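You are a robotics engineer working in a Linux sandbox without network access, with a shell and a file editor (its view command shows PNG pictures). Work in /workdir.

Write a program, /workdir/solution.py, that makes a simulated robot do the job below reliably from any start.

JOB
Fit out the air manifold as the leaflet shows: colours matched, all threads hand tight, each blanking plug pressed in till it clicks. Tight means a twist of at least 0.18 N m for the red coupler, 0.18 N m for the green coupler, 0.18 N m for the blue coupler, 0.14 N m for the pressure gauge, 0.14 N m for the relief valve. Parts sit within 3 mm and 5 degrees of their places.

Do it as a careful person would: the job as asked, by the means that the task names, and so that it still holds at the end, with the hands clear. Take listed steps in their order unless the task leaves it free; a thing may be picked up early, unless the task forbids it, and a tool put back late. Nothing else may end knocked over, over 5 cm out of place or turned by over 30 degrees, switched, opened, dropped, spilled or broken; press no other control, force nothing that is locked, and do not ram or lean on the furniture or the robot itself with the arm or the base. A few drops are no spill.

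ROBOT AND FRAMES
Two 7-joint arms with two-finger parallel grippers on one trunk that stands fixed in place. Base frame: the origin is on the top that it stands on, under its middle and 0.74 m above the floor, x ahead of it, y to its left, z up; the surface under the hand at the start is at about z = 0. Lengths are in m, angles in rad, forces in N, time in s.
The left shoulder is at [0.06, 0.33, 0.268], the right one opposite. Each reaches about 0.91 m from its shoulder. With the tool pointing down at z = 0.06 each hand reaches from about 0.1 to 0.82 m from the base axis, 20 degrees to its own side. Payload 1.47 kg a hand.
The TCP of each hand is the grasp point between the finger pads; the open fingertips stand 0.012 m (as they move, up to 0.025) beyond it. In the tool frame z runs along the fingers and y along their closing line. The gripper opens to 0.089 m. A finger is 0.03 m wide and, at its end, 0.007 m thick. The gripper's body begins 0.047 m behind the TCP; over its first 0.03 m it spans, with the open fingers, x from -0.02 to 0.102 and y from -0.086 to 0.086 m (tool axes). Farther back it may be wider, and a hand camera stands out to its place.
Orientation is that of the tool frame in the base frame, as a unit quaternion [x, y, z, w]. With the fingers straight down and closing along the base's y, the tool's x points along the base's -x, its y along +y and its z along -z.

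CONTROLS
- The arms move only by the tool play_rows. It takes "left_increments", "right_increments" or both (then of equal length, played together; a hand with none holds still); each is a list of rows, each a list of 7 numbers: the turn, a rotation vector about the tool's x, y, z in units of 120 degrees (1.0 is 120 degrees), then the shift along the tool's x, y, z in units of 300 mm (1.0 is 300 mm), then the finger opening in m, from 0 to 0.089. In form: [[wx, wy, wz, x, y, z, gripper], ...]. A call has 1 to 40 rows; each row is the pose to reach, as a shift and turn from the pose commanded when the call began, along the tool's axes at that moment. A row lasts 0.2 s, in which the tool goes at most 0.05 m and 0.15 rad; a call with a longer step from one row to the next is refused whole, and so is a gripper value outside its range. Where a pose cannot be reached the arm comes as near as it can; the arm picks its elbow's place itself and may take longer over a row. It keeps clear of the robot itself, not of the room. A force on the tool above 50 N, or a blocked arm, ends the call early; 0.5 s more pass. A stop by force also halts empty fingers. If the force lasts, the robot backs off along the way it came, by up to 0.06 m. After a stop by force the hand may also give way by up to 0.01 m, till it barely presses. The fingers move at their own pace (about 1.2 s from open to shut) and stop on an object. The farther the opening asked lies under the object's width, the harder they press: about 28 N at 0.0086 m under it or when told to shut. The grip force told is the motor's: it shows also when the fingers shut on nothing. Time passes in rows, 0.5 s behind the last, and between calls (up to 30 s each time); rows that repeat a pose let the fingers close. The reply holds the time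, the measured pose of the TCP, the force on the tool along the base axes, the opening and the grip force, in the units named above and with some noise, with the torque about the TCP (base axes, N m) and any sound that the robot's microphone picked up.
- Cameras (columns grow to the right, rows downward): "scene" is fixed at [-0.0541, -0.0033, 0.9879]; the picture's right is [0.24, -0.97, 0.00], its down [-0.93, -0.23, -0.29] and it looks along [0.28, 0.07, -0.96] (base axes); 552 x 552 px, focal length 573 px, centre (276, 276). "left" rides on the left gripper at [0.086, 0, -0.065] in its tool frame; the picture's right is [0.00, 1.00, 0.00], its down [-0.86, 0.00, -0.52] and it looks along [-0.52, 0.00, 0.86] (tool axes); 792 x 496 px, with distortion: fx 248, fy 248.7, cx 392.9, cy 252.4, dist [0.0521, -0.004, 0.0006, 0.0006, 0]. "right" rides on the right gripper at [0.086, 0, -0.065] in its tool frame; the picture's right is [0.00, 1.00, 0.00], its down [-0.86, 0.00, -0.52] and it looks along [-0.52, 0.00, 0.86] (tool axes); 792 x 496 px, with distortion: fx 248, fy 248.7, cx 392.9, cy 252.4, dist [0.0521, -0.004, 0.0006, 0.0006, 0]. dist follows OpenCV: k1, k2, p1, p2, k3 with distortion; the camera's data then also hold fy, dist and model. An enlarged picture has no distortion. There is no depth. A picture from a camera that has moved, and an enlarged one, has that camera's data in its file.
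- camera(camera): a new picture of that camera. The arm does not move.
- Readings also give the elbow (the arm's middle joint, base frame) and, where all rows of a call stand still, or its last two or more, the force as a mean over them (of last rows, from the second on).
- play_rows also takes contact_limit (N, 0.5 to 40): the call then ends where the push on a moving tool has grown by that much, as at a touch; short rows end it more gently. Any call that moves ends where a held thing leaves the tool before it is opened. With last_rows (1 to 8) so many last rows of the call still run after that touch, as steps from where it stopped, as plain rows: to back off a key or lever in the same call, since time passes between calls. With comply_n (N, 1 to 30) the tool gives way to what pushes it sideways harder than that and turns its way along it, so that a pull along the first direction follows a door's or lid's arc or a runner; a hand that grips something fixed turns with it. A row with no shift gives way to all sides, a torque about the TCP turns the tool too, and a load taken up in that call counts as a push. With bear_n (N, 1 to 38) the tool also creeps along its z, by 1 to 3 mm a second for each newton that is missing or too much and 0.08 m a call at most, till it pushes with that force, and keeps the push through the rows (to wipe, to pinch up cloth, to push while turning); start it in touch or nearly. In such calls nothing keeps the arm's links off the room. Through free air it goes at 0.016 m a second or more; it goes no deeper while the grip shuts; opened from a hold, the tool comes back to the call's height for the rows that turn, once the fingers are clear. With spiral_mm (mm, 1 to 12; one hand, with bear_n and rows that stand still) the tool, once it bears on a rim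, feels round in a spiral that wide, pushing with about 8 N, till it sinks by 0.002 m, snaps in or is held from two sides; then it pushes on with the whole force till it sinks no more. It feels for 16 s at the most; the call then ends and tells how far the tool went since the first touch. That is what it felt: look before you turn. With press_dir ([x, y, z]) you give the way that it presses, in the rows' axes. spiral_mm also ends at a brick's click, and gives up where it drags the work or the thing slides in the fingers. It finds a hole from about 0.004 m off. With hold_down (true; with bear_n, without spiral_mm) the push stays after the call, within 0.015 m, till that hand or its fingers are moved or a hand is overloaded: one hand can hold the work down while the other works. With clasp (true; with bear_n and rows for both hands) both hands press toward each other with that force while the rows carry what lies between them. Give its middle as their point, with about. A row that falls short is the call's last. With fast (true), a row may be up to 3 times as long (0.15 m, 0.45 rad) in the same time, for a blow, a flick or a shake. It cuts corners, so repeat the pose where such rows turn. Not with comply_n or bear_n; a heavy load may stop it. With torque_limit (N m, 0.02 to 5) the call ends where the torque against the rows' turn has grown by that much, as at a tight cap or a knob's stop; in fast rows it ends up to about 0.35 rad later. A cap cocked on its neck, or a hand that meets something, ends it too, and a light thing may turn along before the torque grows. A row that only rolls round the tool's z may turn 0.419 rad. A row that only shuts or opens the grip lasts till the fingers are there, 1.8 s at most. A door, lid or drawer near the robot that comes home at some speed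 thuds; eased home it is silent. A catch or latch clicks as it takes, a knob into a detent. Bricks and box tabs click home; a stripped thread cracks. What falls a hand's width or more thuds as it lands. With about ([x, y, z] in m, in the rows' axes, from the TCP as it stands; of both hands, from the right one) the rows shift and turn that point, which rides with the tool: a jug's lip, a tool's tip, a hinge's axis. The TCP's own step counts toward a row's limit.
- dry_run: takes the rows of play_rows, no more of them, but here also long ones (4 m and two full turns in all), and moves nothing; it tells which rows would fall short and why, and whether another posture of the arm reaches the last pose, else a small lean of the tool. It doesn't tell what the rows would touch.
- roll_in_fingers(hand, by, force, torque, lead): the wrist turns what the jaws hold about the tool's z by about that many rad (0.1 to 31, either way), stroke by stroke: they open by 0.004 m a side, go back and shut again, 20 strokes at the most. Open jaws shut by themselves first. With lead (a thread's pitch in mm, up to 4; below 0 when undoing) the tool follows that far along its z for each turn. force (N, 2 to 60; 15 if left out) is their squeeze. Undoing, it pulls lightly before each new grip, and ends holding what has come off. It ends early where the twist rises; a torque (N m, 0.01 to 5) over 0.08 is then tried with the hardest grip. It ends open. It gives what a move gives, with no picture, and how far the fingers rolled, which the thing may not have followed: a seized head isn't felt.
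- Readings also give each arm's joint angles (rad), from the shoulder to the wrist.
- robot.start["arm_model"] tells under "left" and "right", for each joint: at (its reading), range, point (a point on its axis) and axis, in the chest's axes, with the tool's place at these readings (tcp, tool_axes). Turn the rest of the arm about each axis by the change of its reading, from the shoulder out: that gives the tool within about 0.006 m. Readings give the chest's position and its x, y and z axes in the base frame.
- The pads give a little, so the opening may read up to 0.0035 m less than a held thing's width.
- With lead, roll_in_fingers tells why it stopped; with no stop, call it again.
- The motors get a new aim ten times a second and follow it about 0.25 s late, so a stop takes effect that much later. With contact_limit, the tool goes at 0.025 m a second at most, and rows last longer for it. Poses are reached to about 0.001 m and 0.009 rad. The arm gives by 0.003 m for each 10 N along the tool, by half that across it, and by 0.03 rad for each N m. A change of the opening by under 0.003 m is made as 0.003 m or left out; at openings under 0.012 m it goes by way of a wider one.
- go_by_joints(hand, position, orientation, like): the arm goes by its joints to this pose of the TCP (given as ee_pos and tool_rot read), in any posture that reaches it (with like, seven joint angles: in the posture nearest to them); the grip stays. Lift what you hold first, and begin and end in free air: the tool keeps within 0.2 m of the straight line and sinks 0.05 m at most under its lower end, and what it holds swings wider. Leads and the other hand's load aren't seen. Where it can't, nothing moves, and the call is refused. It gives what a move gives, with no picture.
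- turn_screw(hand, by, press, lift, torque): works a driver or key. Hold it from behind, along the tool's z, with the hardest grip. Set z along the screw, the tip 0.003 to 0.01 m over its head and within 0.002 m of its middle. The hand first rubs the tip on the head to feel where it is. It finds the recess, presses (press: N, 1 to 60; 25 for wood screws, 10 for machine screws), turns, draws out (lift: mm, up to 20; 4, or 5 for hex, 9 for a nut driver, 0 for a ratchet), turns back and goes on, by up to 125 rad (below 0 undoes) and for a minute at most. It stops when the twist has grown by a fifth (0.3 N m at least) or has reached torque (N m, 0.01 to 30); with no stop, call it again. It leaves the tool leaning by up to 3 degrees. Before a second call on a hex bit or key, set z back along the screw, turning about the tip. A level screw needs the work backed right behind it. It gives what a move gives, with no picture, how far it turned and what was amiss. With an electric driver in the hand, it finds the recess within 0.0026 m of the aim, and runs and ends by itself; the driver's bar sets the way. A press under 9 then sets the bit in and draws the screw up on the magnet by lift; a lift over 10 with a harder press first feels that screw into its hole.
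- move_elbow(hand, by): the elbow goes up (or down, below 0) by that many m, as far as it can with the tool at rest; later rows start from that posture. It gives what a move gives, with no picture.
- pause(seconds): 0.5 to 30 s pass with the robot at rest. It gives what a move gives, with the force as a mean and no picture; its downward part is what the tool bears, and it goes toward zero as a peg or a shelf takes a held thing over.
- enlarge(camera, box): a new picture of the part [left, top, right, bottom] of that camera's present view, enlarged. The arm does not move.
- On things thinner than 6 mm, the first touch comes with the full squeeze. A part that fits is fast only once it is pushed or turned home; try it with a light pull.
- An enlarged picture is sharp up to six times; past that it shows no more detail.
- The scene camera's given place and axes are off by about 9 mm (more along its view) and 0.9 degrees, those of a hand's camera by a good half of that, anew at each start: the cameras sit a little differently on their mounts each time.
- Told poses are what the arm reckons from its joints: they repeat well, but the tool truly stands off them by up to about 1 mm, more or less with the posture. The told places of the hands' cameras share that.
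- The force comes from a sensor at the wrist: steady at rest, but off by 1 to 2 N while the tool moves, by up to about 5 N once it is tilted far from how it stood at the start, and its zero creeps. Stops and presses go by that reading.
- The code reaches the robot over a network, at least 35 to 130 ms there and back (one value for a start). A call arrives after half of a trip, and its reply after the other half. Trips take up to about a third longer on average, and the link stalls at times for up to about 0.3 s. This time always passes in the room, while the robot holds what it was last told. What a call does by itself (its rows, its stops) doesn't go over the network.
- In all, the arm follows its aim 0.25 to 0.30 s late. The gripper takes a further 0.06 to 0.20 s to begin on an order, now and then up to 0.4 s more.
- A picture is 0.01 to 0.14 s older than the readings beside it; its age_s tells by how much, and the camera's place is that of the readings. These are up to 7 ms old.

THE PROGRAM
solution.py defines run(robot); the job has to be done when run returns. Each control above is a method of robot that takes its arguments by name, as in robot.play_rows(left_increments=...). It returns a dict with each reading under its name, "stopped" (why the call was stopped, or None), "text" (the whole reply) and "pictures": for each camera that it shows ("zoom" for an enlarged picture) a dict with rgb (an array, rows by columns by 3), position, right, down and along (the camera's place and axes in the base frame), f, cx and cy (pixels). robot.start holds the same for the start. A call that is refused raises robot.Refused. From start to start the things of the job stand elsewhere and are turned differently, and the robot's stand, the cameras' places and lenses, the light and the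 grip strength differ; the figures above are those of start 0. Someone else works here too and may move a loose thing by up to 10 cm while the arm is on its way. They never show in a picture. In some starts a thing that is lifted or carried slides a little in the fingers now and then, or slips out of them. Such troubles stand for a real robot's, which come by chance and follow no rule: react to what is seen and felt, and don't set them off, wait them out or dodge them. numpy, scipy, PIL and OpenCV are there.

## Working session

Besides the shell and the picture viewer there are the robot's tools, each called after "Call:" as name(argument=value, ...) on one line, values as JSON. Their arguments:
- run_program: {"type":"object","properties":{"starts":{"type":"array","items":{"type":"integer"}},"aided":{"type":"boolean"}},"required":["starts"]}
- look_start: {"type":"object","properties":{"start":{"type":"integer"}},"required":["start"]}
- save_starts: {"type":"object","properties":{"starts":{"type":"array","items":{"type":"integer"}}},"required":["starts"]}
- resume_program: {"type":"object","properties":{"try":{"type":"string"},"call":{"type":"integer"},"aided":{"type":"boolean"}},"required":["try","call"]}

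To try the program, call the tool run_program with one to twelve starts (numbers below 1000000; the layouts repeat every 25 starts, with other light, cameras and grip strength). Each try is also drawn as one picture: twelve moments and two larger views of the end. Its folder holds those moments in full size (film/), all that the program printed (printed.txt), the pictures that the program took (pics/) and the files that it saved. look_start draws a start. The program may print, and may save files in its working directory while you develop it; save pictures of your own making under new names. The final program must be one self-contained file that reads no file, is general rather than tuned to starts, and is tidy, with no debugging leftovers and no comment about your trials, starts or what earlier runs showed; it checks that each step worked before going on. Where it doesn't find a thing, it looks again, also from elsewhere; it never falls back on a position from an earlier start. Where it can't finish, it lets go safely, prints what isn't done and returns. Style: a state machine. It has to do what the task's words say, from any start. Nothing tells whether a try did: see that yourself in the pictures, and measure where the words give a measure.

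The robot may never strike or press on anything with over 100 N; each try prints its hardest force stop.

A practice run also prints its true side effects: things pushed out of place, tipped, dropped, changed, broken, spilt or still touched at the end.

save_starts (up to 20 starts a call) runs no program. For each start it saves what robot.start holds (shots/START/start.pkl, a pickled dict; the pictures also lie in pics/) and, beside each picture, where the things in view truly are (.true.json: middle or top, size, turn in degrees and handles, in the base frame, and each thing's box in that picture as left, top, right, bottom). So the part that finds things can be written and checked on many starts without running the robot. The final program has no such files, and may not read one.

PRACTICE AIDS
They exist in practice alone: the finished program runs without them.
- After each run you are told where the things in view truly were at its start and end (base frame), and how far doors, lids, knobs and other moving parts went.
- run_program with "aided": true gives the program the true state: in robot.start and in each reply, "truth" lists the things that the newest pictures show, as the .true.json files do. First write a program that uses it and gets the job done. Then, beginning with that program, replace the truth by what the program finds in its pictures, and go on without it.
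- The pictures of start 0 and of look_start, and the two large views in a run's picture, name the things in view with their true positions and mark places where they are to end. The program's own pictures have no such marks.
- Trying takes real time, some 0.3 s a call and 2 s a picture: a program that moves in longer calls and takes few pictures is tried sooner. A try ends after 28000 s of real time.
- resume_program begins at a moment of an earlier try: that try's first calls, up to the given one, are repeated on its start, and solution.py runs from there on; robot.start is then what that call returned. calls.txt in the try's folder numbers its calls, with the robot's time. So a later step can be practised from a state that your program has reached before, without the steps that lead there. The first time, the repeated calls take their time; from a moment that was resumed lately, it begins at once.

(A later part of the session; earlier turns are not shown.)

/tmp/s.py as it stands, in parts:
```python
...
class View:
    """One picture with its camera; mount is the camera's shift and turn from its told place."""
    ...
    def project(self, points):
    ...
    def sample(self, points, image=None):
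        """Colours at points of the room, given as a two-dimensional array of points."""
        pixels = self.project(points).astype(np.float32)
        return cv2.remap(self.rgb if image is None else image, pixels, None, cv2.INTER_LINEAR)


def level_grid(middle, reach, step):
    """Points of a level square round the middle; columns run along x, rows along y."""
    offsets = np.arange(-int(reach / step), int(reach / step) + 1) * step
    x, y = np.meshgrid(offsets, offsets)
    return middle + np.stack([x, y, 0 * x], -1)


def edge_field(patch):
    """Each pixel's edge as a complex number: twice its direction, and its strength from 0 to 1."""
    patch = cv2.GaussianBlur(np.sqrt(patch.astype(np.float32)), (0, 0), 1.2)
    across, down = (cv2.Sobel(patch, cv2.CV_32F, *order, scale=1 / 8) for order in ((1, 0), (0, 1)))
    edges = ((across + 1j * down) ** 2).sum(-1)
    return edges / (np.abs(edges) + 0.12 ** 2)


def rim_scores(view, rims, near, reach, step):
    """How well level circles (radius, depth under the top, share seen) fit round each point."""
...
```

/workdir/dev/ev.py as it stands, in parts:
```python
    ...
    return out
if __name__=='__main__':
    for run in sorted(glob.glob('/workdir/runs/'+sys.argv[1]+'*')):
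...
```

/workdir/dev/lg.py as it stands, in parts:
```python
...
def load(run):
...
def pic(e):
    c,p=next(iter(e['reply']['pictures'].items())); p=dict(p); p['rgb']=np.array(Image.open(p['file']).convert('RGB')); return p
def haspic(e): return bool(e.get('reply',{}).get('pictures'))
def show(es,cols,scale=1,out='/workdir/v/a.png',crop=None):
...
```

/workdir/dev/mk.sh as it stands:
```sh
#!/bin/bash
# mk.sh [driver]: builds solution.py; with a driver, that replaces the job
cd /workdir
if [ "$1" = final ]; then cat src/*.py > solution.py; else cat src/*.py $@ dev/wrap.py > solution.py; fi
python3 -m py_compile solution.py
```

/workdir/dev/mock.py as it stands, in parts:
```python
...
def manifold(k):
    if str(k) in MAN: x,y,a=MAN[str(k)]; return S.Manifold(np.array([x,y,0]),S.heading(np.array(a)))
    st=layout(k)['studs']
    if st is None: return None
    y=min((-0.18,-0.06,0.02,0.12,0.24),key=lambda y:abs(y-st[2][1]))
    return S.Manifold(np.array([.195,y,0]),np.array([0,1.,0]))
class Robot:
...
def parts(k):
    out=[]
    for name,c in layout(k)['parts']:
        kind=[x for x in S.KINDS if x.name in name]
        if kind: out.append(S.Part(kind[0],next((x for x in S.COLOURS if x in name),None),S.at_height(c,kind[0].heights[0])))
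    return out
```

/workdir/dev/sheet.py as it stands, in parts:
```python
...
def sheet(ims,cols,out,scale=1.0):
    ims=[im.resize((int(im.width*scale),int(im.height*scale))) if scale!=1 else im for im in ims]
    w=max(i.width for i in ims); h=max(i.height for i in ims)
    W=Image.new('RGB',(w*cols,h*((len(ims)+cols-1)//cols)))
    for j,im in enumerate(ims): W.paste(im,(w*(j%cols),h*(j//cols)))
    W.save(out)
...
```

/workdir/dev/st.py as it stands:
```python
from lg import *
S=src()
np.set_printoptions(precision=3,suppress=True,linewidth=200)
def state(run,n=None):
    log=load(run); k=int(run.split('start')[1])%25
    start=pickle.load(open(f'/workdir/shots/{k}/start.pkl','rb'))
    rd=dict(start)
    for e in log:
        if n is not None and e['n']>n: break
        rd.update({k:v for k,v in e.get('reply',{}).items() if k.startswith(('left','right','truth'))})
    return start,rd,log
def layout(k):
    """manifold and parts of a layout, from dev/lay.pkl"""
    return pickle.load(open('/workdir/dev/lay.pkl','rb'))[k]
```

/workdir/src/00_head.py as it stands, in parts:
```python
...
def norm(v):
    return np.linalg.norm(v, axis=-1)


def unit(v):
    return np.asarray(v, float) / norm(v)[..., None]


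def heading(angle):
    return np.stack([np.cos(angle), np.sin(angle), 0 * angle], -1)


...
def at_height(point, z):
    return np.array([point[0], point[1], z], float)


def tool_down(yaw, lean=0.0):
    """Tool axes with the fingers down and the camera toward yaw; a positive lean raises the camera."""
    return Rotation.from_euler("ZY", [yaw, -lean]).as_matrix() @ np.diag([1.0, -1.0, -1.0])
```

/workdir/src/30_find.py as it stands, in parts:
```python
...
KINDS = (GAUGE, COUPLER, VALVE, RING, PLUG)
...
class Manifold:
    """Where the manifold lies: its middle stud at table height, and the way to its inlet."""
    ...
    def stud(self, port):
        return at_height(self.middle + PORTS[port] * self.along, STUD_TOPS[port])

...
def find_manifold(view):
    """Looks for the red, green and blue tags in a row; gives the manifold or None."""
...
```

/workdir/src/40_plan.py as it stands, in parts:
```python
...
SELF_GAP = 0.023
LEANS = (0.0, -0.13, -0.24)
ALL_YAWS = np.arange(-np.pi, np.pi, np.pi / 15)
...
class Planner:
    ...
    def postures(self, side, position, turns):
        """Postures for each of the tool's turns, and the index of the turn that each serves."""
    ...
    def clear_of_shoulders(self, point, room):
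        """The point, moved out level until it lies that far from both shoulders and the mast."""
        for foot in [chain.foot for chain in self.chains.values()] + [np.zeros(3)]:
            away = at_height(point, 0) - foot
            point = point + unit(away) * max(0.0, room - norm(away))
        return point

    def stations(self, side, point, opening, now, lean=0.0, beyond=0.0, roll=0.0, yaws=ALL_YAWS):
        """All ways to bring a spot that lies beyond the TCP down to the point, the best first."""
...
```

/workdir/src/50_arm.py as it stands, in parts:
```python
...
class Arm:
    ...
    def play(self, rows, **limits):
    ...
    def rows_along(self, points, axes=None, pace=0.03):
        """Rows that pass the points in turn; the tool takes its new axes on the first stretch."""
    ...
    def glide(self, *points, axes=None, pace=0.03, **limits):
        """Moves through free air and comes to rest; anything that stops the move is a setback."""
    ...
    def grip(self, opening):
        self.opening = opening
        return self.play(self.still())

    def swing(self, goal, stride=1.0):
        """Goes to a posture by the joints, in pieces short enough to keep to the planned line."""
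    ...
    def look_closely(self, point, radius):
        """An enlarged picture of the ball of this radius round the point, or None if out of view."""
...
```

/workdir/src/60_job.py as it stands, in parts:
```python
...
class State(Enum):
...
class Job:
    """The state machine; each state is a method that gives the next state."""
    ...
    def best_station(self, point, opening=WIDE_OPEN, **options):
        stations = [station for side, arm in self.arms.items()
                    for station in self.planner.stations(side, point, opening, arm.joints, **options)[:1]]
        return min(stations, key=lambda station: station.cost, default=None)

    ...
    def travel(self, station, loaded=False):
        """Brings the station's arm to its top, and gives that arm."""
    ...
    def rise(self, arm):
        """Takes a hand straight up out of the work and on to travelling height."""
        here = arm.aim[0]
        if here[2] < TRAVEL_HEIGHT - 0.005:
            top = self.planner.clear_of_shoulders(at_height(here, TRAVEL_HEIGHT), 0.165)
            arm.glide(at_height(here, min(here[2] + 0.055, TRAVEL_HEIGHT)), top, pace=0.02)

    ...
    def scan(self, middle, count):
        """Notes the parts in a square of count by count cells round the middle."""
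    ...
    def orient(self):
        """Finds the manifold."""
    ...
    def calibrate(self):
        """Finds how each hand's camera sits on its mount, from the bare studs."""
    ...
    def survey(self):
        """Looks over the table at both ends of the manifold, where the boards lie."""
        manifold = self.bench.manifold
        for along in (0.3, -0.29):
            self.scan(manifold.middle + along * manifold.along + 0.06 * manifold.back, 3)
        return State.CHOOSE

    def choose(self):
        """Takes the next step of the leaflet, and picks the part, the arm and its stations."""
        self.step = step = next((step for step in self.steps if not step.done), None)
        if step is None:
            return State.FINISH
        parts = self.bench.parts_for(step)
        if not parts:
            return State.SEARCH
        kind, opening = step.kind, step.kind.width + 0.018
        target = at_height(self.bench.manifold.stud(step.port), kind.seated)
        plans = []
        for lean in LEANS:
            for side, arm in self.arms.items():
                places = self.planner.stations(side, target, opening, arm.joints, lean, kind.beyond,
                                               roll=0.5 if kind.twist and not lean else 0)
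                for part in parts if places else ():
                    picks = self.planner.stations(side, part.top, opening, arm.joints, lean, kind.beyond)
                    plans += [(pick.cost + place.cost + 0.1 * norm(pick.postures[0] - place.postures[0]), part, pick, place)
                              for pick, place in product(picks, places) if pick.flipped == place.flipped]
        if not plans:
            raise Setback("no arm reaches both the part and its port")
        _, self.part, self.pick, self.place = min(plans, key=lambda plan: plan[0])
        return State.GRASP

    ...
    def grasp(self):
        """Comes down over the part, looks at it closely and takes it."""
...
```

```bash
cd /workdir/dev && cat > m2.py <<'E'
from mock import *
def best(P,J,pt,kind,roll=0):
    out=[]
    for side in S.SIDES:
        for fl in (False,True):
            for li,lean in enumerate((0,-.13,-.24,-.33,.13,.26)):
                st=[s for s in P.stations(side,pt,kind.width+.018,J.arms[side].joints,lean,kind.beyond) if s.flipped==fl]
                if st: out.append(f"{side[0]}{'F'*fl}{li}")
    return ' '.join(out)
for k in map(int,sys.argv[1:]):
    J=S.Job(Robot(k)); J.bench.manifold=M=manifold(k); J.bench.loose=parts(k); P=J.planner; print('layout',k)
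    for p in J.bench.loose:
        if p.kind is S.RING or (k==20 and p.colour=='blue' and p.kind is S.COUPLER): print('  ',p.kind.name[:4],p.top[:2],best(P,J,p.top,p.kind))
    for c in S.COLOURS: print('  ',c,M.stud(c)[:2],best(P,J,S.at_height(M.stud(c),.05),S.RING))
E
(OMP_NUM_THREADS=1 python3 m2.py 6 7 11 > /tmp/a.txt 2>&1 &  OMP_NUM_THREADS=1 python3 m2.py 13 20 22 > /tmp/b.txt 2>&1; wait); cat /tmp/a.txt /tmp/b.txt; python3 -c "
import pickle; print(pickle.load(open('/workdir/shots/0/start.pkl','rb'))['arm_model']['left']['range'])"
```

```text
layout 6
   seal [0.173 0.308] lF1 lF2 lF3 lF5
   seal [0.16  0.229] l3 lF0 lF1 lF2 lF3 lF4 lF5
   seal [ 0.27  -0.287] l0 l1 l2 l3 l4 l5 r0 r1 r2 r3 r4 r5 rF0 rF1 rF2 rF3 rF4 rF5
   red [0.195 0.002] l0 l1 l2 l3 l4 l5 lF3 lF5 r0 r1 r2 r3 r4 r5 rF3 rF5
   green [ 0.195 -0.06 ] l0 l1 l2 l3 l4 l5 r0 r1 r2 r3 r4 r5 rF1 rF2 rF3 rF4 rF5
   blue [ 0.195 -0.122] l0 l1 l2 l3 l4 l5 r0 r1 r2 r3 r4 r5 rF0 rF1 rF2 rF3 rF4 rF5
layout 7
   seal [0.148 0.221] l3 lF0 lF1 lF2 lF3 lF4 lF5
   seal [0.115 0.148] l1 l2 l3 l4 l5 lF0 lF1 lF2 lF3 lF4 lF5 r1 r2 r3
   seal [ 0.286 -0.418] r0 r1 r2 r3 r4 r5 rF0 rF1 rF2 rF3 rF4 rF5
   red [ 0.195 -0.118] l0 l1 l2 l3 l4 l5 r0 r1 r2 r3 r4 r5 rF0 rF1 rF2 rF3 rF4 rF5
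   green [ 0.195 -0.18 ] l0 l1 l2 l3 l4 l5 r1 r2 r3 r4 r5 rF0 rF1 rF2 rF3 rF4 rF5
   blue [ 0.195 -0.242] r2 r3 r5 rF0 rF1 rF2 rF3 rF4 rF5
layout 11
   seal [0.19  0.379] l3 lF0 lF1 lF2 lF3 lF4 lF5
   seal [0.23  0.309] l2 l3 l5 lF0 lF1 lF2 lF3 lF4 lF5
   seal [ 0.197 -0.215] l3 r1 r2 r3 r4 r5 rF0 rF1 rF2 rF3 rF4 rF5
   red [0.195 0.082] l0 l1 l2 l3 l4 l5 lF1 lF2 lF3 lF4 lF5 r0 r1 r2 r3 r4 r5
   green [0.195 0.02 ] l0 l1 l2 l3 l4 l5 lF2 lF3 lF5 r0 r1 r2 r3 r4 r5 rF3
   blue [ 0.195 -0.042] l0 l1 l2 l3 l4 l5 r0 r1 r2 r3 r4 r5 rF2 rF3 rF5
layout 13
   seal [0.249 0.372] l1 l2 l3 l4 l5 lF0 lF1 lF2 lF3 lF4 lF5
   seal [0.203 0.307] l3 lF0 lF1 lF2 lF3 lF4 lF5
   seal [ 0.216 -0.312] r2 r3 r5 rF0 rF1 rF2 rF3 rF4 rF5
   red [0.195 0.082] l0 l1 l2 l3 l4 l5 lF1 lF2 lF3 lF4 lF5 r0 r1 r2 r3 r4 r5
   green [0.195 0.02 ] l0 l1 l2 l3 l4 l5 lF2 lF3 lF5 r0 r1 r2 r3 r4 r5 rF3
   blue [ 0.195 -0.042] l0 l1 l2 l3 l4 l5 r0 r1 r2 r3 r4 r5 rF2 rF3 rF5
layout 20
   seal [0.251 0.448] l0 l1 l2 l3 l4 l5 lF0 lF1 lF2 lF3 lF4 lF5
   seal [0.294 0.381] l0 l1 l2 l3 l4 l5 lF0 lF1 lF2 lF3 lF4 lF5 r2 r3 r5
   seal [ 0.076 -0.126] l1 l2 l3 r1 r2 r3 r4 r5 rF1 rF2 rF3 rF4 rF5
   coup [ 0.134 -0.213] r3 rF0 rF1 rF2 rF3 rF4 rF5
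   red [0.195 0.182] l1 l2 l3 l4 l5 lF0 lF1 lF2 lF3 lF4 lF5 r0 r1 r2 r3 r5
   green [0.195 0.12 ] l0 l1 l2 l3 l4 l5 lF0 lF1 lF2 lF3 lF4 lF5 r0 r1 r2 r3 r4 r5
   blue [0.195 0.058] l0 l1 l2 l3 l4 l5 lF1 lF2 lF3 lF4 lF5 r0 r1 r2 r3 r4 r5
layout 22
   seal [0.197 0.371] l3 lF0 lF1 lF2 lF3 lF4 lF5
   seal [0.184 0.292] l3 lF0 lF1 lF2 lF3 lF4 lF5
   seal [ 0.271 -0.217] l0 l1 l2 l3 l4 l5 r0 r1 r2 r3 r4 r5 rF0 rF1 rF2 rF3 rF4 rF5
   red [0.195 0.082] l0 l1 l2 l3 l4 l5 lF1 lF2 lF3 lF4 lF5 r0 r1 r2 r3 r4 r5
   green [0.195 0.02 ] l0 l1 l2 l3 l4 l5 lF2 lF3 lF5 r0 r1 r2 r3 r4 r5 rF3
   blue [ 0.195 -0.042] l0 l1 l2 l3 l4 l5 r0 r1 r2 r3 r4 r5 rF2 rF3 rF5
[[-3.05433, 3.05433], [-2.02458, 2.05949], [-3.05433, 3.05433], [-0.05236, 3.15905], [-3.05433, 3.05433], [-1.65806, 3.10669], [-3.05433, 3.05433]]
```

```bash
cd /workdir && python3 - <<'E'
p='src/40_plan.py'; s=open(p).read()
s=s.replace("LEANS = (0.0, -0.13, -0.24)","LEANS = (0.0, -0.13, -0.24, -0.33)")
open(p,'w').write(s)
p='src/60_job.py'; s=open(p).read()
s=s.replace('''        kind, opening = step.kind, step.kind.width + 0.018
''','''        parts = [max(parts, key=lambda part: part.top @ self.bench.manifold.along)]
        kind, opening = step.kind, step.kind.width + 0.018
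''')
open(p,'w').write(s)
E
cat > dev/e13.py <<'E'

def run(robot):
    """drops every part somewhere and photographs where it lands"""
    J = Job(robot); J.orient(); J.calibrate(); J.survey(); rng = np.random.default_rng(int(robot.start['left_ee_pos'][0]*1e4))
    M = J.bench.manifold
    pickle.dump(dict(M=(M.middle, M.along), mounts={s: a.mount for s, a in J.arms.items()}), open('state.pkl', 'wb'))
    for step in J.steps[::-1]:
        for s in J.steps: s.done = s is not step
        try:
            if J.choose() is not State.GRASP: print('skip', step); continue
            if J.grasp() is not State.CARRY: print('skip2', step); continue
            arm = J.arm; SPY.tag = 'drop ' + str(step)
            u = rng.choice([0, 0, 0.3, 0.6, 0.8, 1])
            a, b = arm.position, J.place.places[0]
            if u: arm.swing(arm.joints + u * (J.place.postures[0] - arm.joints))
            arm.opening = min(0.089, step.kind.width + 0.01)
            arm.play(arm.rows_along([arm.aim[0] + rng.normal(0, 0.02, 3) * [1, 1, 0]], pace=0.01))
            robot.pause(seconds=2)
            print(step, 'dropped at', arm.position)
        except Setback as e:
            print(step, e); arm = J.arm; arm.grip(0.06); J.rise(arm)
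    J.step = None; J.bench.loose = []
    SPY.tag = 'tiles'
    for along in (0.3, 0, -0.29): J.scan(M.middle + along * M.along + 0.06 * M.back, 3)
    seen = {}
    for e in SPY.log:
        if e['tag'] == 'tiles':
            for t in e.get('reply', {}).get('truth', []):
                if any(k.name in t['name'] for k in KINDS): seen[t['name'], tuple(np.round(t['centre'], 2))] = t
    for t in seen.values():
        c = np.array(t['centre']); print(t['name'], c, 'tilt', t['tilt'], 'yaw', t['yaw'])
        try:
            st = J.best_station(J.planner.clear_of_shoulders(at_height(c, 0.16), 0.2), roll=0.9)
            if st is None or c[2] < -0.01: continue
            arm = J.travel(st); arm.grip(0.089); SPY.tag = 'close ' + t['name']
            for turn in (-0.8, 0.8):
                arm.glide(st.places[-1], axes=tool_down(st.yaw + turn)); arm.look_closely(c, 0.045)
            J.rise(arm); SPY.tag = ''
        except Setback as e: print(e)
E
dev/mk.sh dev/e13.py; cd dev;  (OMP_NUM_THREADS=1 python3 m1.py 6 7 11 > /tmp/a.txt 2>&1 &  OMP_NUM_THREADS=1 python3 m1.py 13 20 22 12 > /tmp/b.txt 2>&1; wait); cat /tmp/a.txt /tmp/b.txt
```

```text
6 lF3:22 l3:16 l:2 r:3 r:1 r:1 l:1 r1:4 l:0 r:2 r:2 | apart 0.045 calls 130 29s
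7 l3:10 l1:6 r2:7 r:0 r:2 r1:6 l:1 r2:8 l:0 r:3 r1:6 | apart 0.032 calls 123 26s
11 l3:10 l2:7 r1:6 l:1 r:1 l:2 l:1 r3:9 l:1 r:0 r:0 | apart 0.069 calls 117 23s
13 l1:4 l3:9 r2:8 r:2 r:1 r:0 l:2 r1:4 l:0 r:0 r:1 | apart 0.037 calls 122 30s
20 l1:4 l:1 r1:4 l:2 l:1 r3:9 l2:7 rF3:22 l:2 l:0 l3:11 | apart 0.062 calls 126 28s
22 l3:9 l3:10 r:1 l1:4 r:1 r:1 l:1 r:1 l:0 r:2 r:2 | apart 0.096 calls 112 23s
12 l2:7 l3:10 r3:9 l1:4 l:2 r1:5 l:1 rF:17 l:0 l:1 l:1 | apart 0.065 calls 121 23s
```

Call:
run_program(starts=[25,29,41,35], aided=true)

```text
start 25: the program ran to its end; ended at 484 s after 353 calls; force stops 0; side effects: air gauge was dropped, not set down; air coupler red was dropped, not set down; air coupler green was dropped, not set down; air coupler blue was dropped, not set down; air relief was dropped, not set down; picture: runs/024_start25/film.png
truly, at the start (base frame, m): sealing ring middle [0.263, 0.385, 0.015], turned -114.0 degrees; sealing ring middle [0.231, 0.312, 0.015], turned -114.0 degrees; sealing ring middle [0.212, -0.199, 0.015], turned -55.0 degrees; red coupler middle [0.291, 0.285, 0.028], turned -114.0 degrees; red blanking plug middle [0.352, 0.259, 0.027], turned -114.0 degrees; green coupler middle [0.266, -0.162, 0.028], turned -55.0 degrees; green blanking plug middle [0.321, -0.124, 0.027], turned -55.0 degrees; blue coupler middle [0.312, -0.227, 0.028], turned -55.0 degrees; blue blanking plug middle [0.366, -0.19, 0.027], turned -55.0 degrees; pressure gauge middle [0.366, 0.342, 0.024], turned -114.0 degrees; relief valve middle [0.258, -0.265, 0.029], turned -55.0 degrees; leaflet middle [0.562, 0.105, 0.133], turned -86.0 degrees; parts board middle [0.289, -0.195, 0.011], turned -55.0 degrees; parts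 board middle [0.307, 0.322, 0.011], turned -114.0 degrees
truly, at the end (base frame, m): sealing ring middle [0.307, 0.294, 0.017], turned -170.0 degrees; sealing ring middle [0.294, 0.09, 0.002], turned 11.0 degrees; sealing ring middle [0.278, -0.222, 0.007], turned 161.0 degrees; red coupler middle [0.456, 0.045, 0.014], turned 175.0 degrees; red blanking plug middle [0.345, 0.195, 0.009], turned 35.0 degrees; green coupler middle [0.145, -0.045, 0.023], turned -46.0 degrees; green blanking plug middle [0.331, -0.172, 0.014], turned 125.0 degrees; blue coupler middle [0.297, -0.112, 0.019], turned 172.0 degrees; blue blanking plug middle [0.248, -0.023, 0.009], turned 176.0 degrees; pressure gauge middle [0.377, 0.178, 0.02], turned -115.0 degrees; relief valve middle [0.145, -0.32, 0.012], turned -131.0 degrees; leaflet middle [0.562, 0.105, 0.133], turned -86.0 degrees; parts board middle [0.289, -0.195, 0.011], turned -55.0 degrees; parts board middle [0.307, 0.322, 0.011], turned -114.0 degrees; can of leak finder middle [0.605, 0.52, 0.103], turned -90.0 degrees
blanking plug on the blue port dropped at [ 0.2826 -0.1024  0.1954]
blanking plug on the green port dropped at [ 0.3301 -0.1283  0.1949]
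blanking plug on the red port dropped at [0.3738 0.2681 0.1948]
relief valve on the valve port dropped at [ 0.2342 -0.2555  0.195 ]
pressure gauge on the gauge port dropped at [0.2861 0.2139 0.205 ]
coupler on the blue port dropped at [ 0.2325 -0.0614  0.1953]
coupler on the green port dropped at [0.1887 0.0132 0.1953]
coupler on the red port dropped at [0.2328 0.0961 0.1997]
sealing ring on the blue port dropped at [0.3007 0.2972 0.2096]
sealing ring on the green port dropped at [0.205  0.0719 0.2044]
sealing ring on the red port dropped at [ 0.1941 -0.0987  0.2214]
sealing ring [0.307 0.294 0.017] tilt 90 yaw -170.0
sealing ring [0.294 0.09  0.002] tilt 180 yaw 11.0
sealing ring [ 0.278 -0.222  0.007] tilt 0 yaw 161.0
red coupler [0.456 0.045 0.014] tilt 90 yaw 175.0
red blanking plug [0.345 0.195 0.009] tilt 90 yaw 35.0
green coupler [ 0.145 -0.045  0.023] tilt 180 yaw -46.0
green blanking plug [ 0.331 -0.172  0.014] tilt 90 yaw 125.0
blue coupler [ 0.297 -0.112  0.019] tilt 90 yaw 172.0
blue blanking plug [ 0.248 -0.023  0.009] tilt 90 yaw 176.0
pressure gauge [0.377 0.178 0.02 ] tilt 56 yaw -115.0
relief valve [ 0.145 -0.32   0.012] tilt 91 yaw -131.0

start 29: the program ran to its end; ended at 443 s after 325 calls; force stops 0; side effects: air coupler green was dropped, not set down; air coupler blue was dropped, not set down; air coupler red was dropped, not set down; air gauge was dropped, not set down; air relief was dropped, not set down; picture: runs/024_start29/film.png
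truly, at the start (base frame, m): sealing ring middle [0.294, 0.309, 0.015], turned -91.0 degrees; sealing ring middle [0.292, 0.229, 0.015], turned -91.0 degrees; sealing ring middle [0.253, -0.16, 0.015], turned -113.0 degrees; red coupler middle [0.358, 0.228, 0.028], turned -91.0 degrees; red blanking plug middle [0.424, 0.227, 0.027], turned -91.0 degrees; green coupler middle [0.314, -0.186, 0.028], turned -113.0 degrees; green blanking plug middle [0.375, -0.212, 0.027], turned -113.0 degrees; blue coupler middle [0.283, -0.26, 0.028], turned -113.0 degrees; blue blanking plug middle [0.343, -0.285, 0.027], turned -113.0 degrees; pressure gauge middle [0.405, 0.309, 0.024], turned -91.0 degrees; relief valve middle [0.222, -0.234, 0.029], turned -113.0 degrees; leaflet middle [0.576, 0.02, 0.133], turned -90.0 degrees; parts board middle [0.359, 0.268, 0.011], turned -91.0 degrees; parts board middle [0.298, -0.223, 0.011], turned -113.0 degrees
truly, at the end (base frame, m): sealing ring middle [0.124, -0.291, 0.002], turned 78.0 degrees; sealing ring middle [0.277, 0.223, 0.011], turned -89.0 degrees; sealing ring middle [0.252, -0.161, 0.015], turned -125.0 degrees; red coupler middle [0.359, 0.229, 0.028], turned -103.0 degrees; red blanking plug middle [0.302, 0.115, 0.02], turned -116.0 degrees; green coupler middle [0.274, -0.012, 0.014], turned 4.0 degrees; green blanking plug middle [0.353, -0.135, 0.02], turned -97.0 degrees; blue coupler middle [0.263, -0.217, 0.019], turned -158.0 degrees; blue blanking plug middle [0.28, -0.145, 0.014], turned 85.0 degrees; pressure gauge middle [0.602, 0.577, 0.019], turned -141.0 degrees; relief valve middle [0.223, -0.196, 0.029], turned -104.0 degrees; parts board middle [0.299, -0.222, 0.011], turned -113.0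 degrees; parts board middle [0.359, 0.268, 0.011], turned -91.0 degrees; leaflet middle [0.576, 0.02, 0.133], turned -90.0 degrees
blanking plug on the blue port dropped at [ 0.2096 -0.0558  0.1951]
blanking plug on the green port dropped at [ 0.371  -0.1512  0.1957]
blanking plug on the red port dropped at [0.3146 0.1194 0.1995]
relief valve on the valve port dropped at [ 0.2243 -0.1968  0.2016]
pressure gauge on the gauge port dropped at [0.3686 0.222  0.2094]
coupler on the blue port dropped at [ 0.2905 -0.2514  0.1948]
coupler on the green port dropped at [ 0.2554 -0.0471  0.1987]
coupler on the red port dropped at [0.3501 0.2146 0.195 ]
sealing ring on the blue port dropped at [ 0.1909 -0.0726  0.1947]
MOVED
skip2 sealing ring on the green port
sealing ring on the red port the fingers met something on the way down
sealing ring [ 0.124 -0.291  0.002] tilt 0 yaw 78.0
sealing ring [0.277 0.223 0.011] tilt 24 yaw -89.0
sealing ring [ 0.252 -0.161  0.015] tilt 0 yaw -125.0
red coupler [0.359 0.229 0.028] tilt 0 yaw -103.0
red blanking plug [0.302 0.115 0.02 ] tilt 0 yaw -116.0
green coupler [ 0.274 -0.012  0.014] tilt 90 yaw 4.0
green blanking plug [ 0.353 -0.135  0.02 ] tilt 0 yaw -97.0
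blue coupler [ 0.263 -0.217  0.019] tilt 90 yaw -158.0
blue blanking plug [ 0.28  -0.145  0.014] tilt 90 yaw 85.0
pressure gauge [0.602 0.577 0.019] tilt 180 yaw -141.0
relief valve [ 0.223 -0.196  0.029] tilt 0 yaw -104.0

start 41: the program ran to its end; ended at 196 s after 176 calls; force stops 0; side effects: none; picture: runs/024_start41/film.png
truly, at the start (base frame, m): sealing ring middle [0.284, 0.377, 0.015], turned -100.0 degrees; sealing ring middle [0.27, 0.298, 0.015], turned -100.0 degrees; sealing ring middle [0.244, -0.194, 0.015], turned -77.0 degrees; red coupler middle [0.335, 0.287, 0.028], turned -100.0 degrees; red blanking plug middle [0.4, 0.275, 0.027], turned -100.0 degrees; green coupler middle [0.308, -0.179, 0.028], turned -77.0 degrees; green blanking plug middle [0.373, -0.165, 0.027], turned -77.0 degrees; blue coupler middle [0.326, -0.258, 0.028], turned -77.0 degrees; blue blanking plug middle [0.39, -0.243, 0.027], turned -77.0 degrees; pressure gauge middle [0.394, 0.359, 0.024], turned -100.0 degrees; relief valve middle [0.261, -0.272, 0.029], turned -77.0 degrees; leaflet middle [0.582, 0.098, 0.133], turned -92.0 degrees; parts board middle [0.317, -0.219, 0.011], turned -77.0 degrees; parts board middle [0.342, 0.326, 0.011], turned -100.0 degrees
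truly, at the end (base frame, m): sealing ring middle [0.284, 0.377, 0.015], turned -100.0 degrees; sealing ring middle [0.27, 0.298, 0.015], turned -100.0 degrees; sealing ring middle [0.244, -0.194, 0.015], turned -77.0 degrees; red coupler middle [0.335, 0.287, 0.028], turned -100.0 degrees; red blanking plug middle [0.4, 0.275, 0.027], turned -100.0 degrees; green coupler middle [0.308, -0.179, 0.028], turned -77.0 degrees; green blanking plug middle [0.373, -0.165, 0.027], turned -77.0 degrees; blue coupler middle [0.326, -0.258, 0.028], turned -77.0 degrees; blue blanking plug middle [0.39, -0.243, 0.027], turned -77.0 degrees; pressure gauge middle [0.394, 0.359, 0.024], turned -100.0 degrees; relief valve middle [0.261, -0.272, 0.029], turned -77.0 degrees; parts board middle [0.317, -0.219, 0.011], turned -77.0 degrees; parts board middle [0.342, 0.326, 0.011], turned -100.0 degrees; leaflet middle [0.582, 0.098, 0.133], turned -92.0 degrees; can of leak finder middle [0.605, 0.52, 0.103], turned -90.0 degrees
MOVED
skip2 blanking plug on the blue port
MOVED
skip2 blanking plug on the green port
skip blanking plug on the red port
MOVED
skip2 relief valve on the valve port
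skip pressure gauge on the gauge port
skip coupler on the blue port
skip coupler on the green port
skip coupler on the red port
MOVED
skip2 sealing ring on the blue port
MOVED
skip2 sealing ring on the green port
sealing ring on the red port no arm reaches both the part and its port
sealing ring [0.284 0.377 0.015] tilt 0 yaw -100.0
sealing ring [0.27  0.298 0.015] tilt 0 yaw -100.0
sealing ring [ 0.244 -0.194  0.015] tilt 0 yaw -77.0
red coupler [0.335 0.287 0.028] tilt 0 yaw -100.0
red blanking plug [0.4   0.275 0.027] tilt 0 yaw -100.0
green coupler [ 0.308 -0.179  0.028] tilt 0 yaw -77.0
green blanking plug [ 0.373 -0.165  0.027] tilt 0 yaw -77.0
blue coupler [ 0.326 -0.258  0.028] tilt 0 yaw -77.0
blue blanking plug [ 0.39  -0.243  0.027] tilt 0 yaw -77.0
pressure gauge [0.394 0.359 0.024] tilt 0 yaw -100.0
relief valve [ 0.261 -0.272  0.029] tilt 0 yaw -77.0

start 35: the program ran to its end; ended at 487 s after 355 calls; force stops 0; side effects: air gauge was dropped, not set down; air coupler red was dropped, not set down; air coupler blue was dropped, not set down; air coupler green was dropped, not set down; picture: runs/024_start35/film.png
truly, at the start (base frame, m): sealing ring middle [0.29, 0.342, 0.015], turned -106.0 degrees; sealing ring middle [0.268, 0.265, 0.015], turned -106.0 degrees; sealing ring middle [0.222, -0.218, 0.015], turned -93.0 degrees; red coupler middle [0.331, 0.246, 0.028], turned -106.0 degrees; red blanking plug middle [0.395, 0.228, 0.027], turned -106.0 degrees; green coupler middle [0.288, -0.222, 0.028], turned -93.0 degrees; green blanking plug middle [0.354, -0.225, 0.027], turned -93.0 degrees; blue coupler middle [0.284, -0.302, 0.028], turned -93.0 degrees; blue blanking plug middle [0.35, -0.305, 0.027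], turned -93.0 degrees; pressure gauge middle [0.397, 0.312, 0.024], turned -106.0 degrees; relief valve middle [0.218, -0.298, 0.029], turned -93.0 degrees; leaflet middle [0.58, 0.019, 0.133], turned -90.0 degrees; parts board middle [0.286, -0.262, 0.011], turned -93.0 degrees; parts board middle [0.342, 0.285, 0.011], turned -106.0 degrees
truly, at the end (base frame, m): sealing ring middle [0.27, 0.464, 0.002], turned -126.0 degrees; sealing ring middle [0.252, 0.22, 0.005], turned 34.0 degrees; sealing ring middle [0.228, -0.217, 0.014], turned -91.0 degrees; red coupler middle [0.357, 0.065, 0.014], turned -11.0 degrees; red blanking plug middle [0.352, 0.1, 0.009], turned -30.0 degrees; green coupler middle [0.274, 0.01, 0.014], turned 34.0 degrees; green blanking plug middle [0.005, 0.123, 0.009], turned -105.0 degrees; blue coupler middle [0.285, -0.303, 0.028], turned -81.0 degrees; blue blanking plug middle [0.409, -0.342, 0.009], turned -93.0 degrees; pressure gauge middle [0.378, 0.154, 0.019], turned -161.0 degrees; relief valve middle [0.386, 0.031, 0.012], turned -104.0 degrees; leaflet middle [0.58, 0.019, 0.133], turned -90.0 degrees; parts board middle [0.286, -0.262, 0.011], turned -93.0 degrees; parts board middle [0.342, 0.285, 0.011], turned -106.0 degrees
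blanking plug on the blue port dropped at [ 0.34   -0.2879  0.1947]
blanking plug on the green port dropped at [ 0.1768 -0.0192  0.1946]
blanking plug on the red port dropped at [0.2214 0.0742 0.1967]
relief valve on the valve port dropped at [ 0.2031 -0.0967  0.1951]
pressure gauge on the gauge port dropped at [0.341  0.2389 0.2089]
coupler on the blue port dropped at [ 0.3008 -0.2914  0.195 ]
coupler on the green port dropped at [ 0.2514 -0.0651  0.2001]
coupler on the red port dropped at [0.2056 0.0605 0.1951]
sealing ring on the blue port dropped at [0.282  0.3508 0.1952]
sealing ring on the green port dropped at [0.2543 0.2456 0.1941]
sealing ring on the red port dropped at [ 0.2589 -0.2252  0.1948]
sealing ring [0.27  0.464 0.002] tilt 0 yaw -126.0
sealing ring [0.252 0.22  0.005] tilt 164 yaw 34.0
sealing ring [ 0.228 -0.217  0.014] tilt 43 yaw -91.0
red coupler [0.357 0.065 0.014] tilt 90 yaw -11.0
red blanking plug [0.352 0.1   0.009] tilt 90 yaw -30.0
green coupler [0.274 0.01  0.014] tilt 90 yaw 34.0
green blanking plug [0.005 0.123 0.009] tilt 90 yaw -105.0
blue coupler [ 0.285 -0.303  0.028] tilt 0 yaw -81.0
blue blanking plug [ 0.409 -0.342  0.009] tilt 90 yaw -93.0
pressure gauge [0.378 0.154 0.019] tilt 180 yaw -161.0
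relief valve [0.386 0.031 0.012] tilt 91 yaw -104.0
```

```bash
cd /workdir/dev && python3 - <<'E'
from st import *
d=pickle.load(open('/workdir/runs/024_start41/state.pkl','rb')); print(d)
log=load('024_start41'); es=[e for e in log if haspic(e)]
print(S.find_manifold(S.View(pic(es[0]))))
show(es[:8],4,0.5)
E
```

```text
{'M': (array([ 0.107, -0.014,  0.   ]), array([-0.627,  0.779,  0.   ])), 'mounts': {'left': array([ 0.005, -0.003, -0.009, -0.004,  0.003, -0.014]), 'right': array([ 0.003,  0.032, -0.083,  0.052, -0.004, -0.001])}}
Manifold(middle=array([0.196, 0.015, 0.   ]), along=array([0.015, 1.   , 0.   ]))
```

View /workdir/v/a.png

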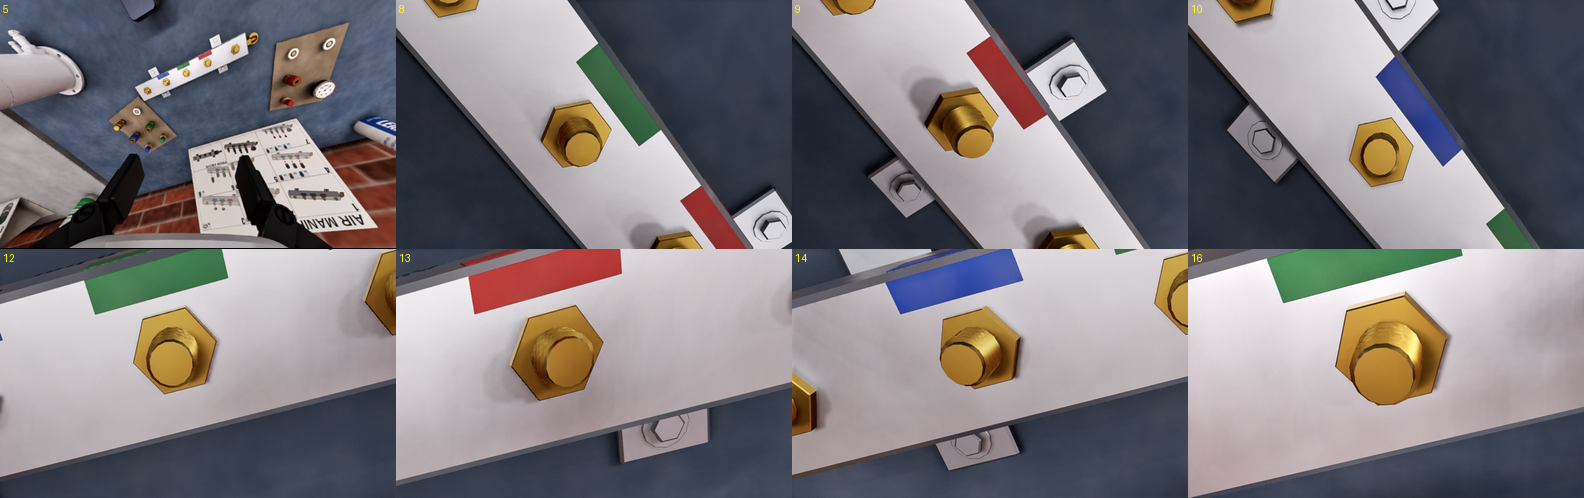

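```bash
cd /workdir/dev && python3 - <<'E'
from st import *
log=load('024_start41'); es=[e for e in log if haspic(e) and e['kw']['camera']=='right'][:8]
M=S.Manifold(np.array([.195,.02,0]),np.array([0,1.,0]))
for e in es[:6]:
    v=S.View(pic(e))
    for port in S.PORTS:
        st=M.stud(port)
        if np.abs(v.project(st)-v.size/2).max()<100:
            step=max(0.00015,0.6*S.norm(v.position-st)/v.focus[0])
            sc,g=S.rim_scores(v,S.STUD_RIMS,st,0.028,step); k=np.unravel_index(sc.argmax(),sc.shape); print(e['n'],port,sc[k],(g[k]-st)*1e3,step)
show(es,4,0.5)
E
```

```text
35 valve 0.80343264 [ 4.8  -1.05  0.  ] 0.00015
36 blue 0.85277444 [-22.35 -24.3    0.  ] 0.00015
38 valve 0.838729 [ 1.65 -5.4   0.  ] 0.00015
```

View /workdir/v/a.png

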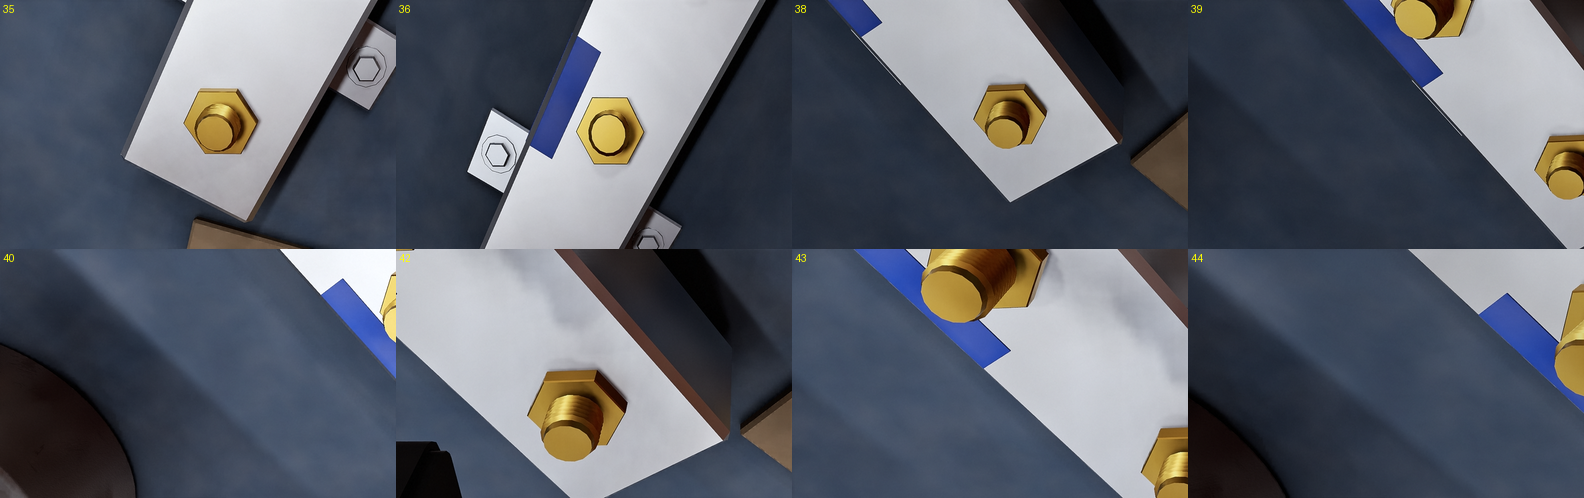

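```bash
cd /workdir/dev && python3 - <<'E'
from st import *
es=[]
for r in ('024_start25','024_start35','024_start29'):
    log=load(r); c=[e for e in log if e['tag'].startswith('close') and haspic(e)]
    print(r,[(e['n'],e['tag'][6:13]) for e in c[::2]]); es.append(c)
show(es[0][::2]+[es[1][i] for i in (2,4,12,18)]+[es[2][2]],4,0.62,crop=(96,0,696,496))
E
```

```text
024_start25 [(280, 'sealing'), (287, 'sealing'), (294, 'sealing'), (301, 'red cou'), (308, 'red bla'), (315, 'green c'), (322, 'green b'), (329, 'blue co'), (336, 'blue bl'), (343, 'pressur'), (350, 'relief ')]
024_start35 [(278, 'sealing'), (286, 'sealing'), (293, 'sealing'), (300, 'red cou'), (307, 'red bla'), (314, 'green c'), (323, 'green b'), (330, 'blue co'), (337, 'blue bl'), (345, 'pressur'), (352, 'relief ')]
024_start29 [(257, 'sealing'), (264, 'sealing'), (271, 'sealing'), (278, 'red cou'), (285, 'red bla'), (293, 'green c'), (301, 'green b'), (308, 'blue co'), (315, 'blue bl'), (322, 'relief ')]
```

View /workdir/v/a.png

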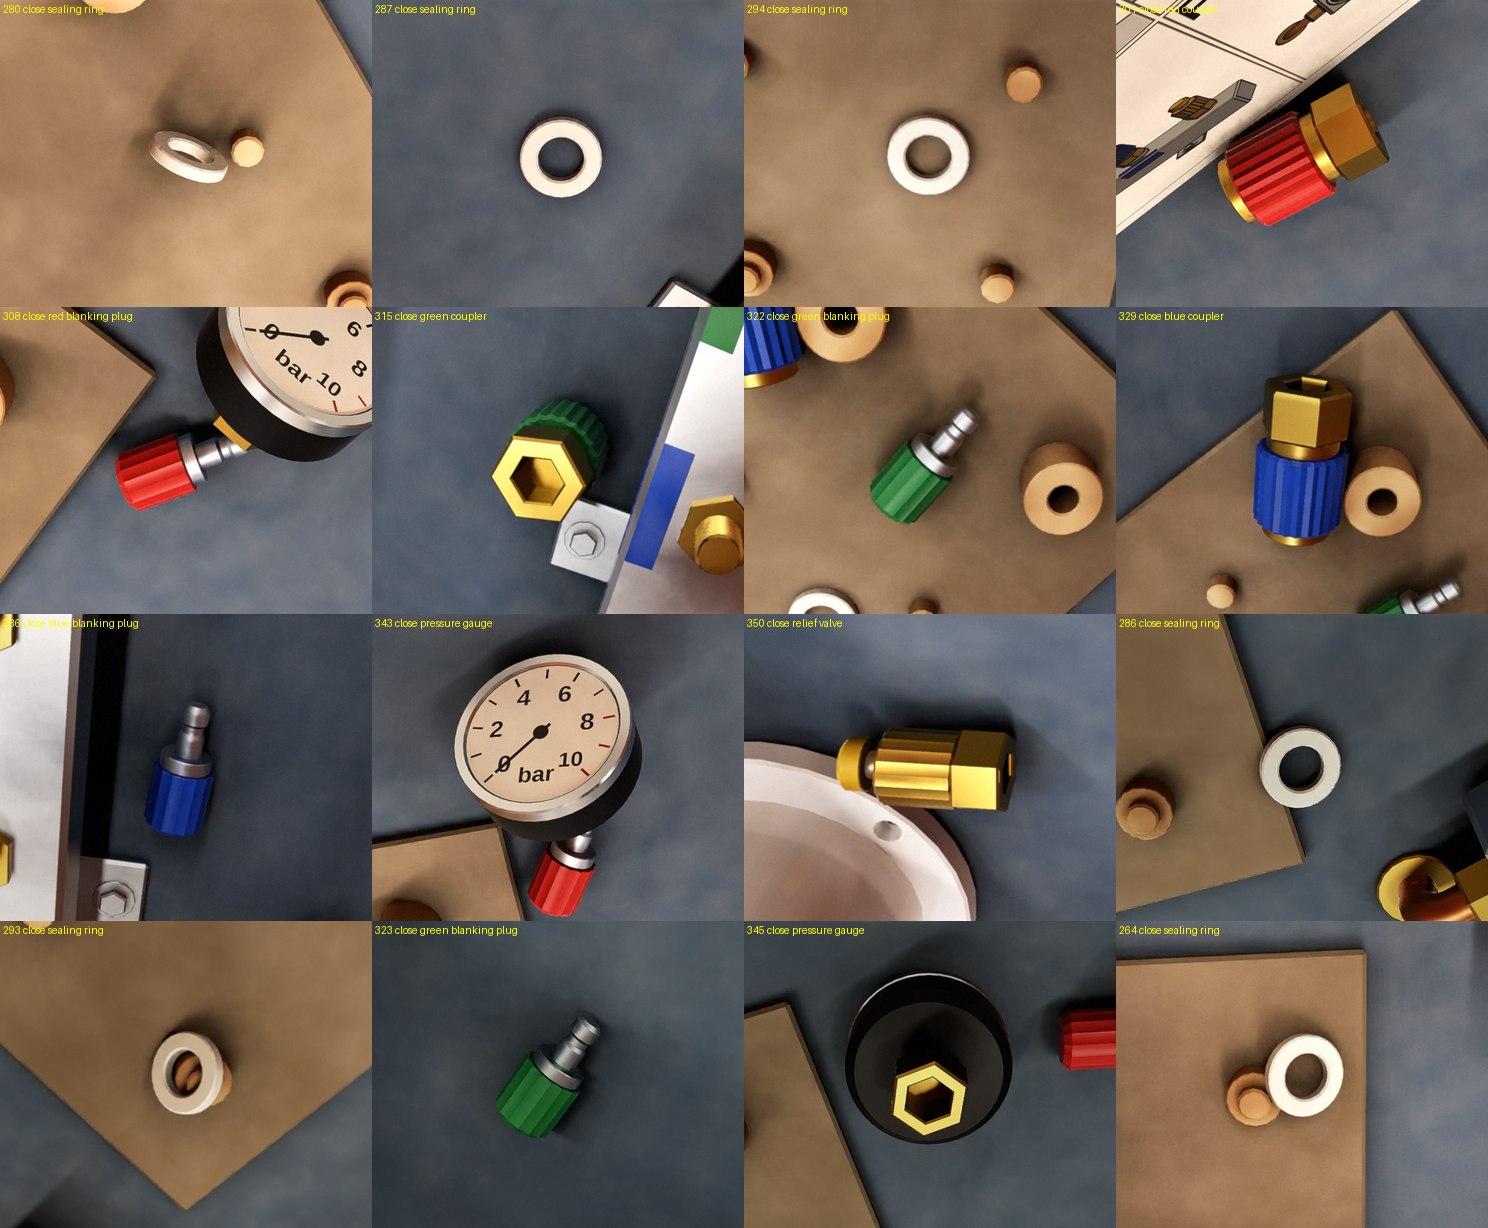

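```bash
cd /workdir/dev && cat > prof.py <<'E'
from st import *
import cv2
def getv(run,n):
    log=load(run); e=[e for e in log if e['n']==n and haspic(e)][0]; d=pickle.load(open(f'/workdir/runs/{run}/state.pkl','rb'))
    v=S.View(pic(e),d['mounts'][e['kw']['camera']]); ts=[t for t in e['reply']['truth'] if t['name']==e['tag'][6:]]
    return v,min(ts,key=lambda t:np.linalg.norm(v.project(t['centre'])-v.size/2))
if __name__=='__main__':
  ims=[]
  for run,n in (('024_start35',300),('024_start35',314),('024_start35',352),('024_start25',322),('024_start25',336),('024_start25',350)):
    v,t=getv(run,n); c=np.array(t['centre']); best=None
    # the axis: the direction of most edges
    g=S.level_grid(c,0.008,0.0001); a=np.angle(S.edge_field(v.sample(g)).sum())/2+np.pi/2
    u=S.heading(np.array(a)); w=np.cross(S.unit(v.position-c),u); w=S.unit(w)
    s,r=np.meshgrid(np.arange(-300,301)*1e-4,np.arange(-170,171)*1e-4)
    im=Image.fromarray(v.sample(c+s[...,None]*u+r[...,None]*w)); d=ImageDraw.Draw(im)
    for k in range(-30,31,2):
        d.line([(300+10*k,0),(300+10*k,18 if k%10==0 else 8)],fill=(255,255,255))
        if abs(k)<17: d.line([(0,170+10*k),(18 if k%10==0 else 8,170+10*k)],fill=(255,255,255))
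    print(t['name'],t['yaw'],np.degrees(a),'cam',(v.position-c)@u,(v.position-c)[2]); ims.append(im)
  sheet(ims,2,'/workdir/v/a.png')
E
python3 prof.py
```

```text
red coupler -11.0 79.398254 cam 0.003209641009090548 0.2131182770045474
green coupler 34.0 134.1348 cam -0.07226458299798084 0.21321596929641018
relief valve -104.0 167.03899 cam -0.0855182147205147 0.21581677277930778
green blanking plug 125.0 37.524452 cam 0.0672696493047508 0.1949400311444417
blue blanking plug 176.0 88.00605 cam 0.07940705092057124 0.20015078429787891
relief valve -131.0 138.91032 cam -0.08023874127547913 0.19654286415500102
```

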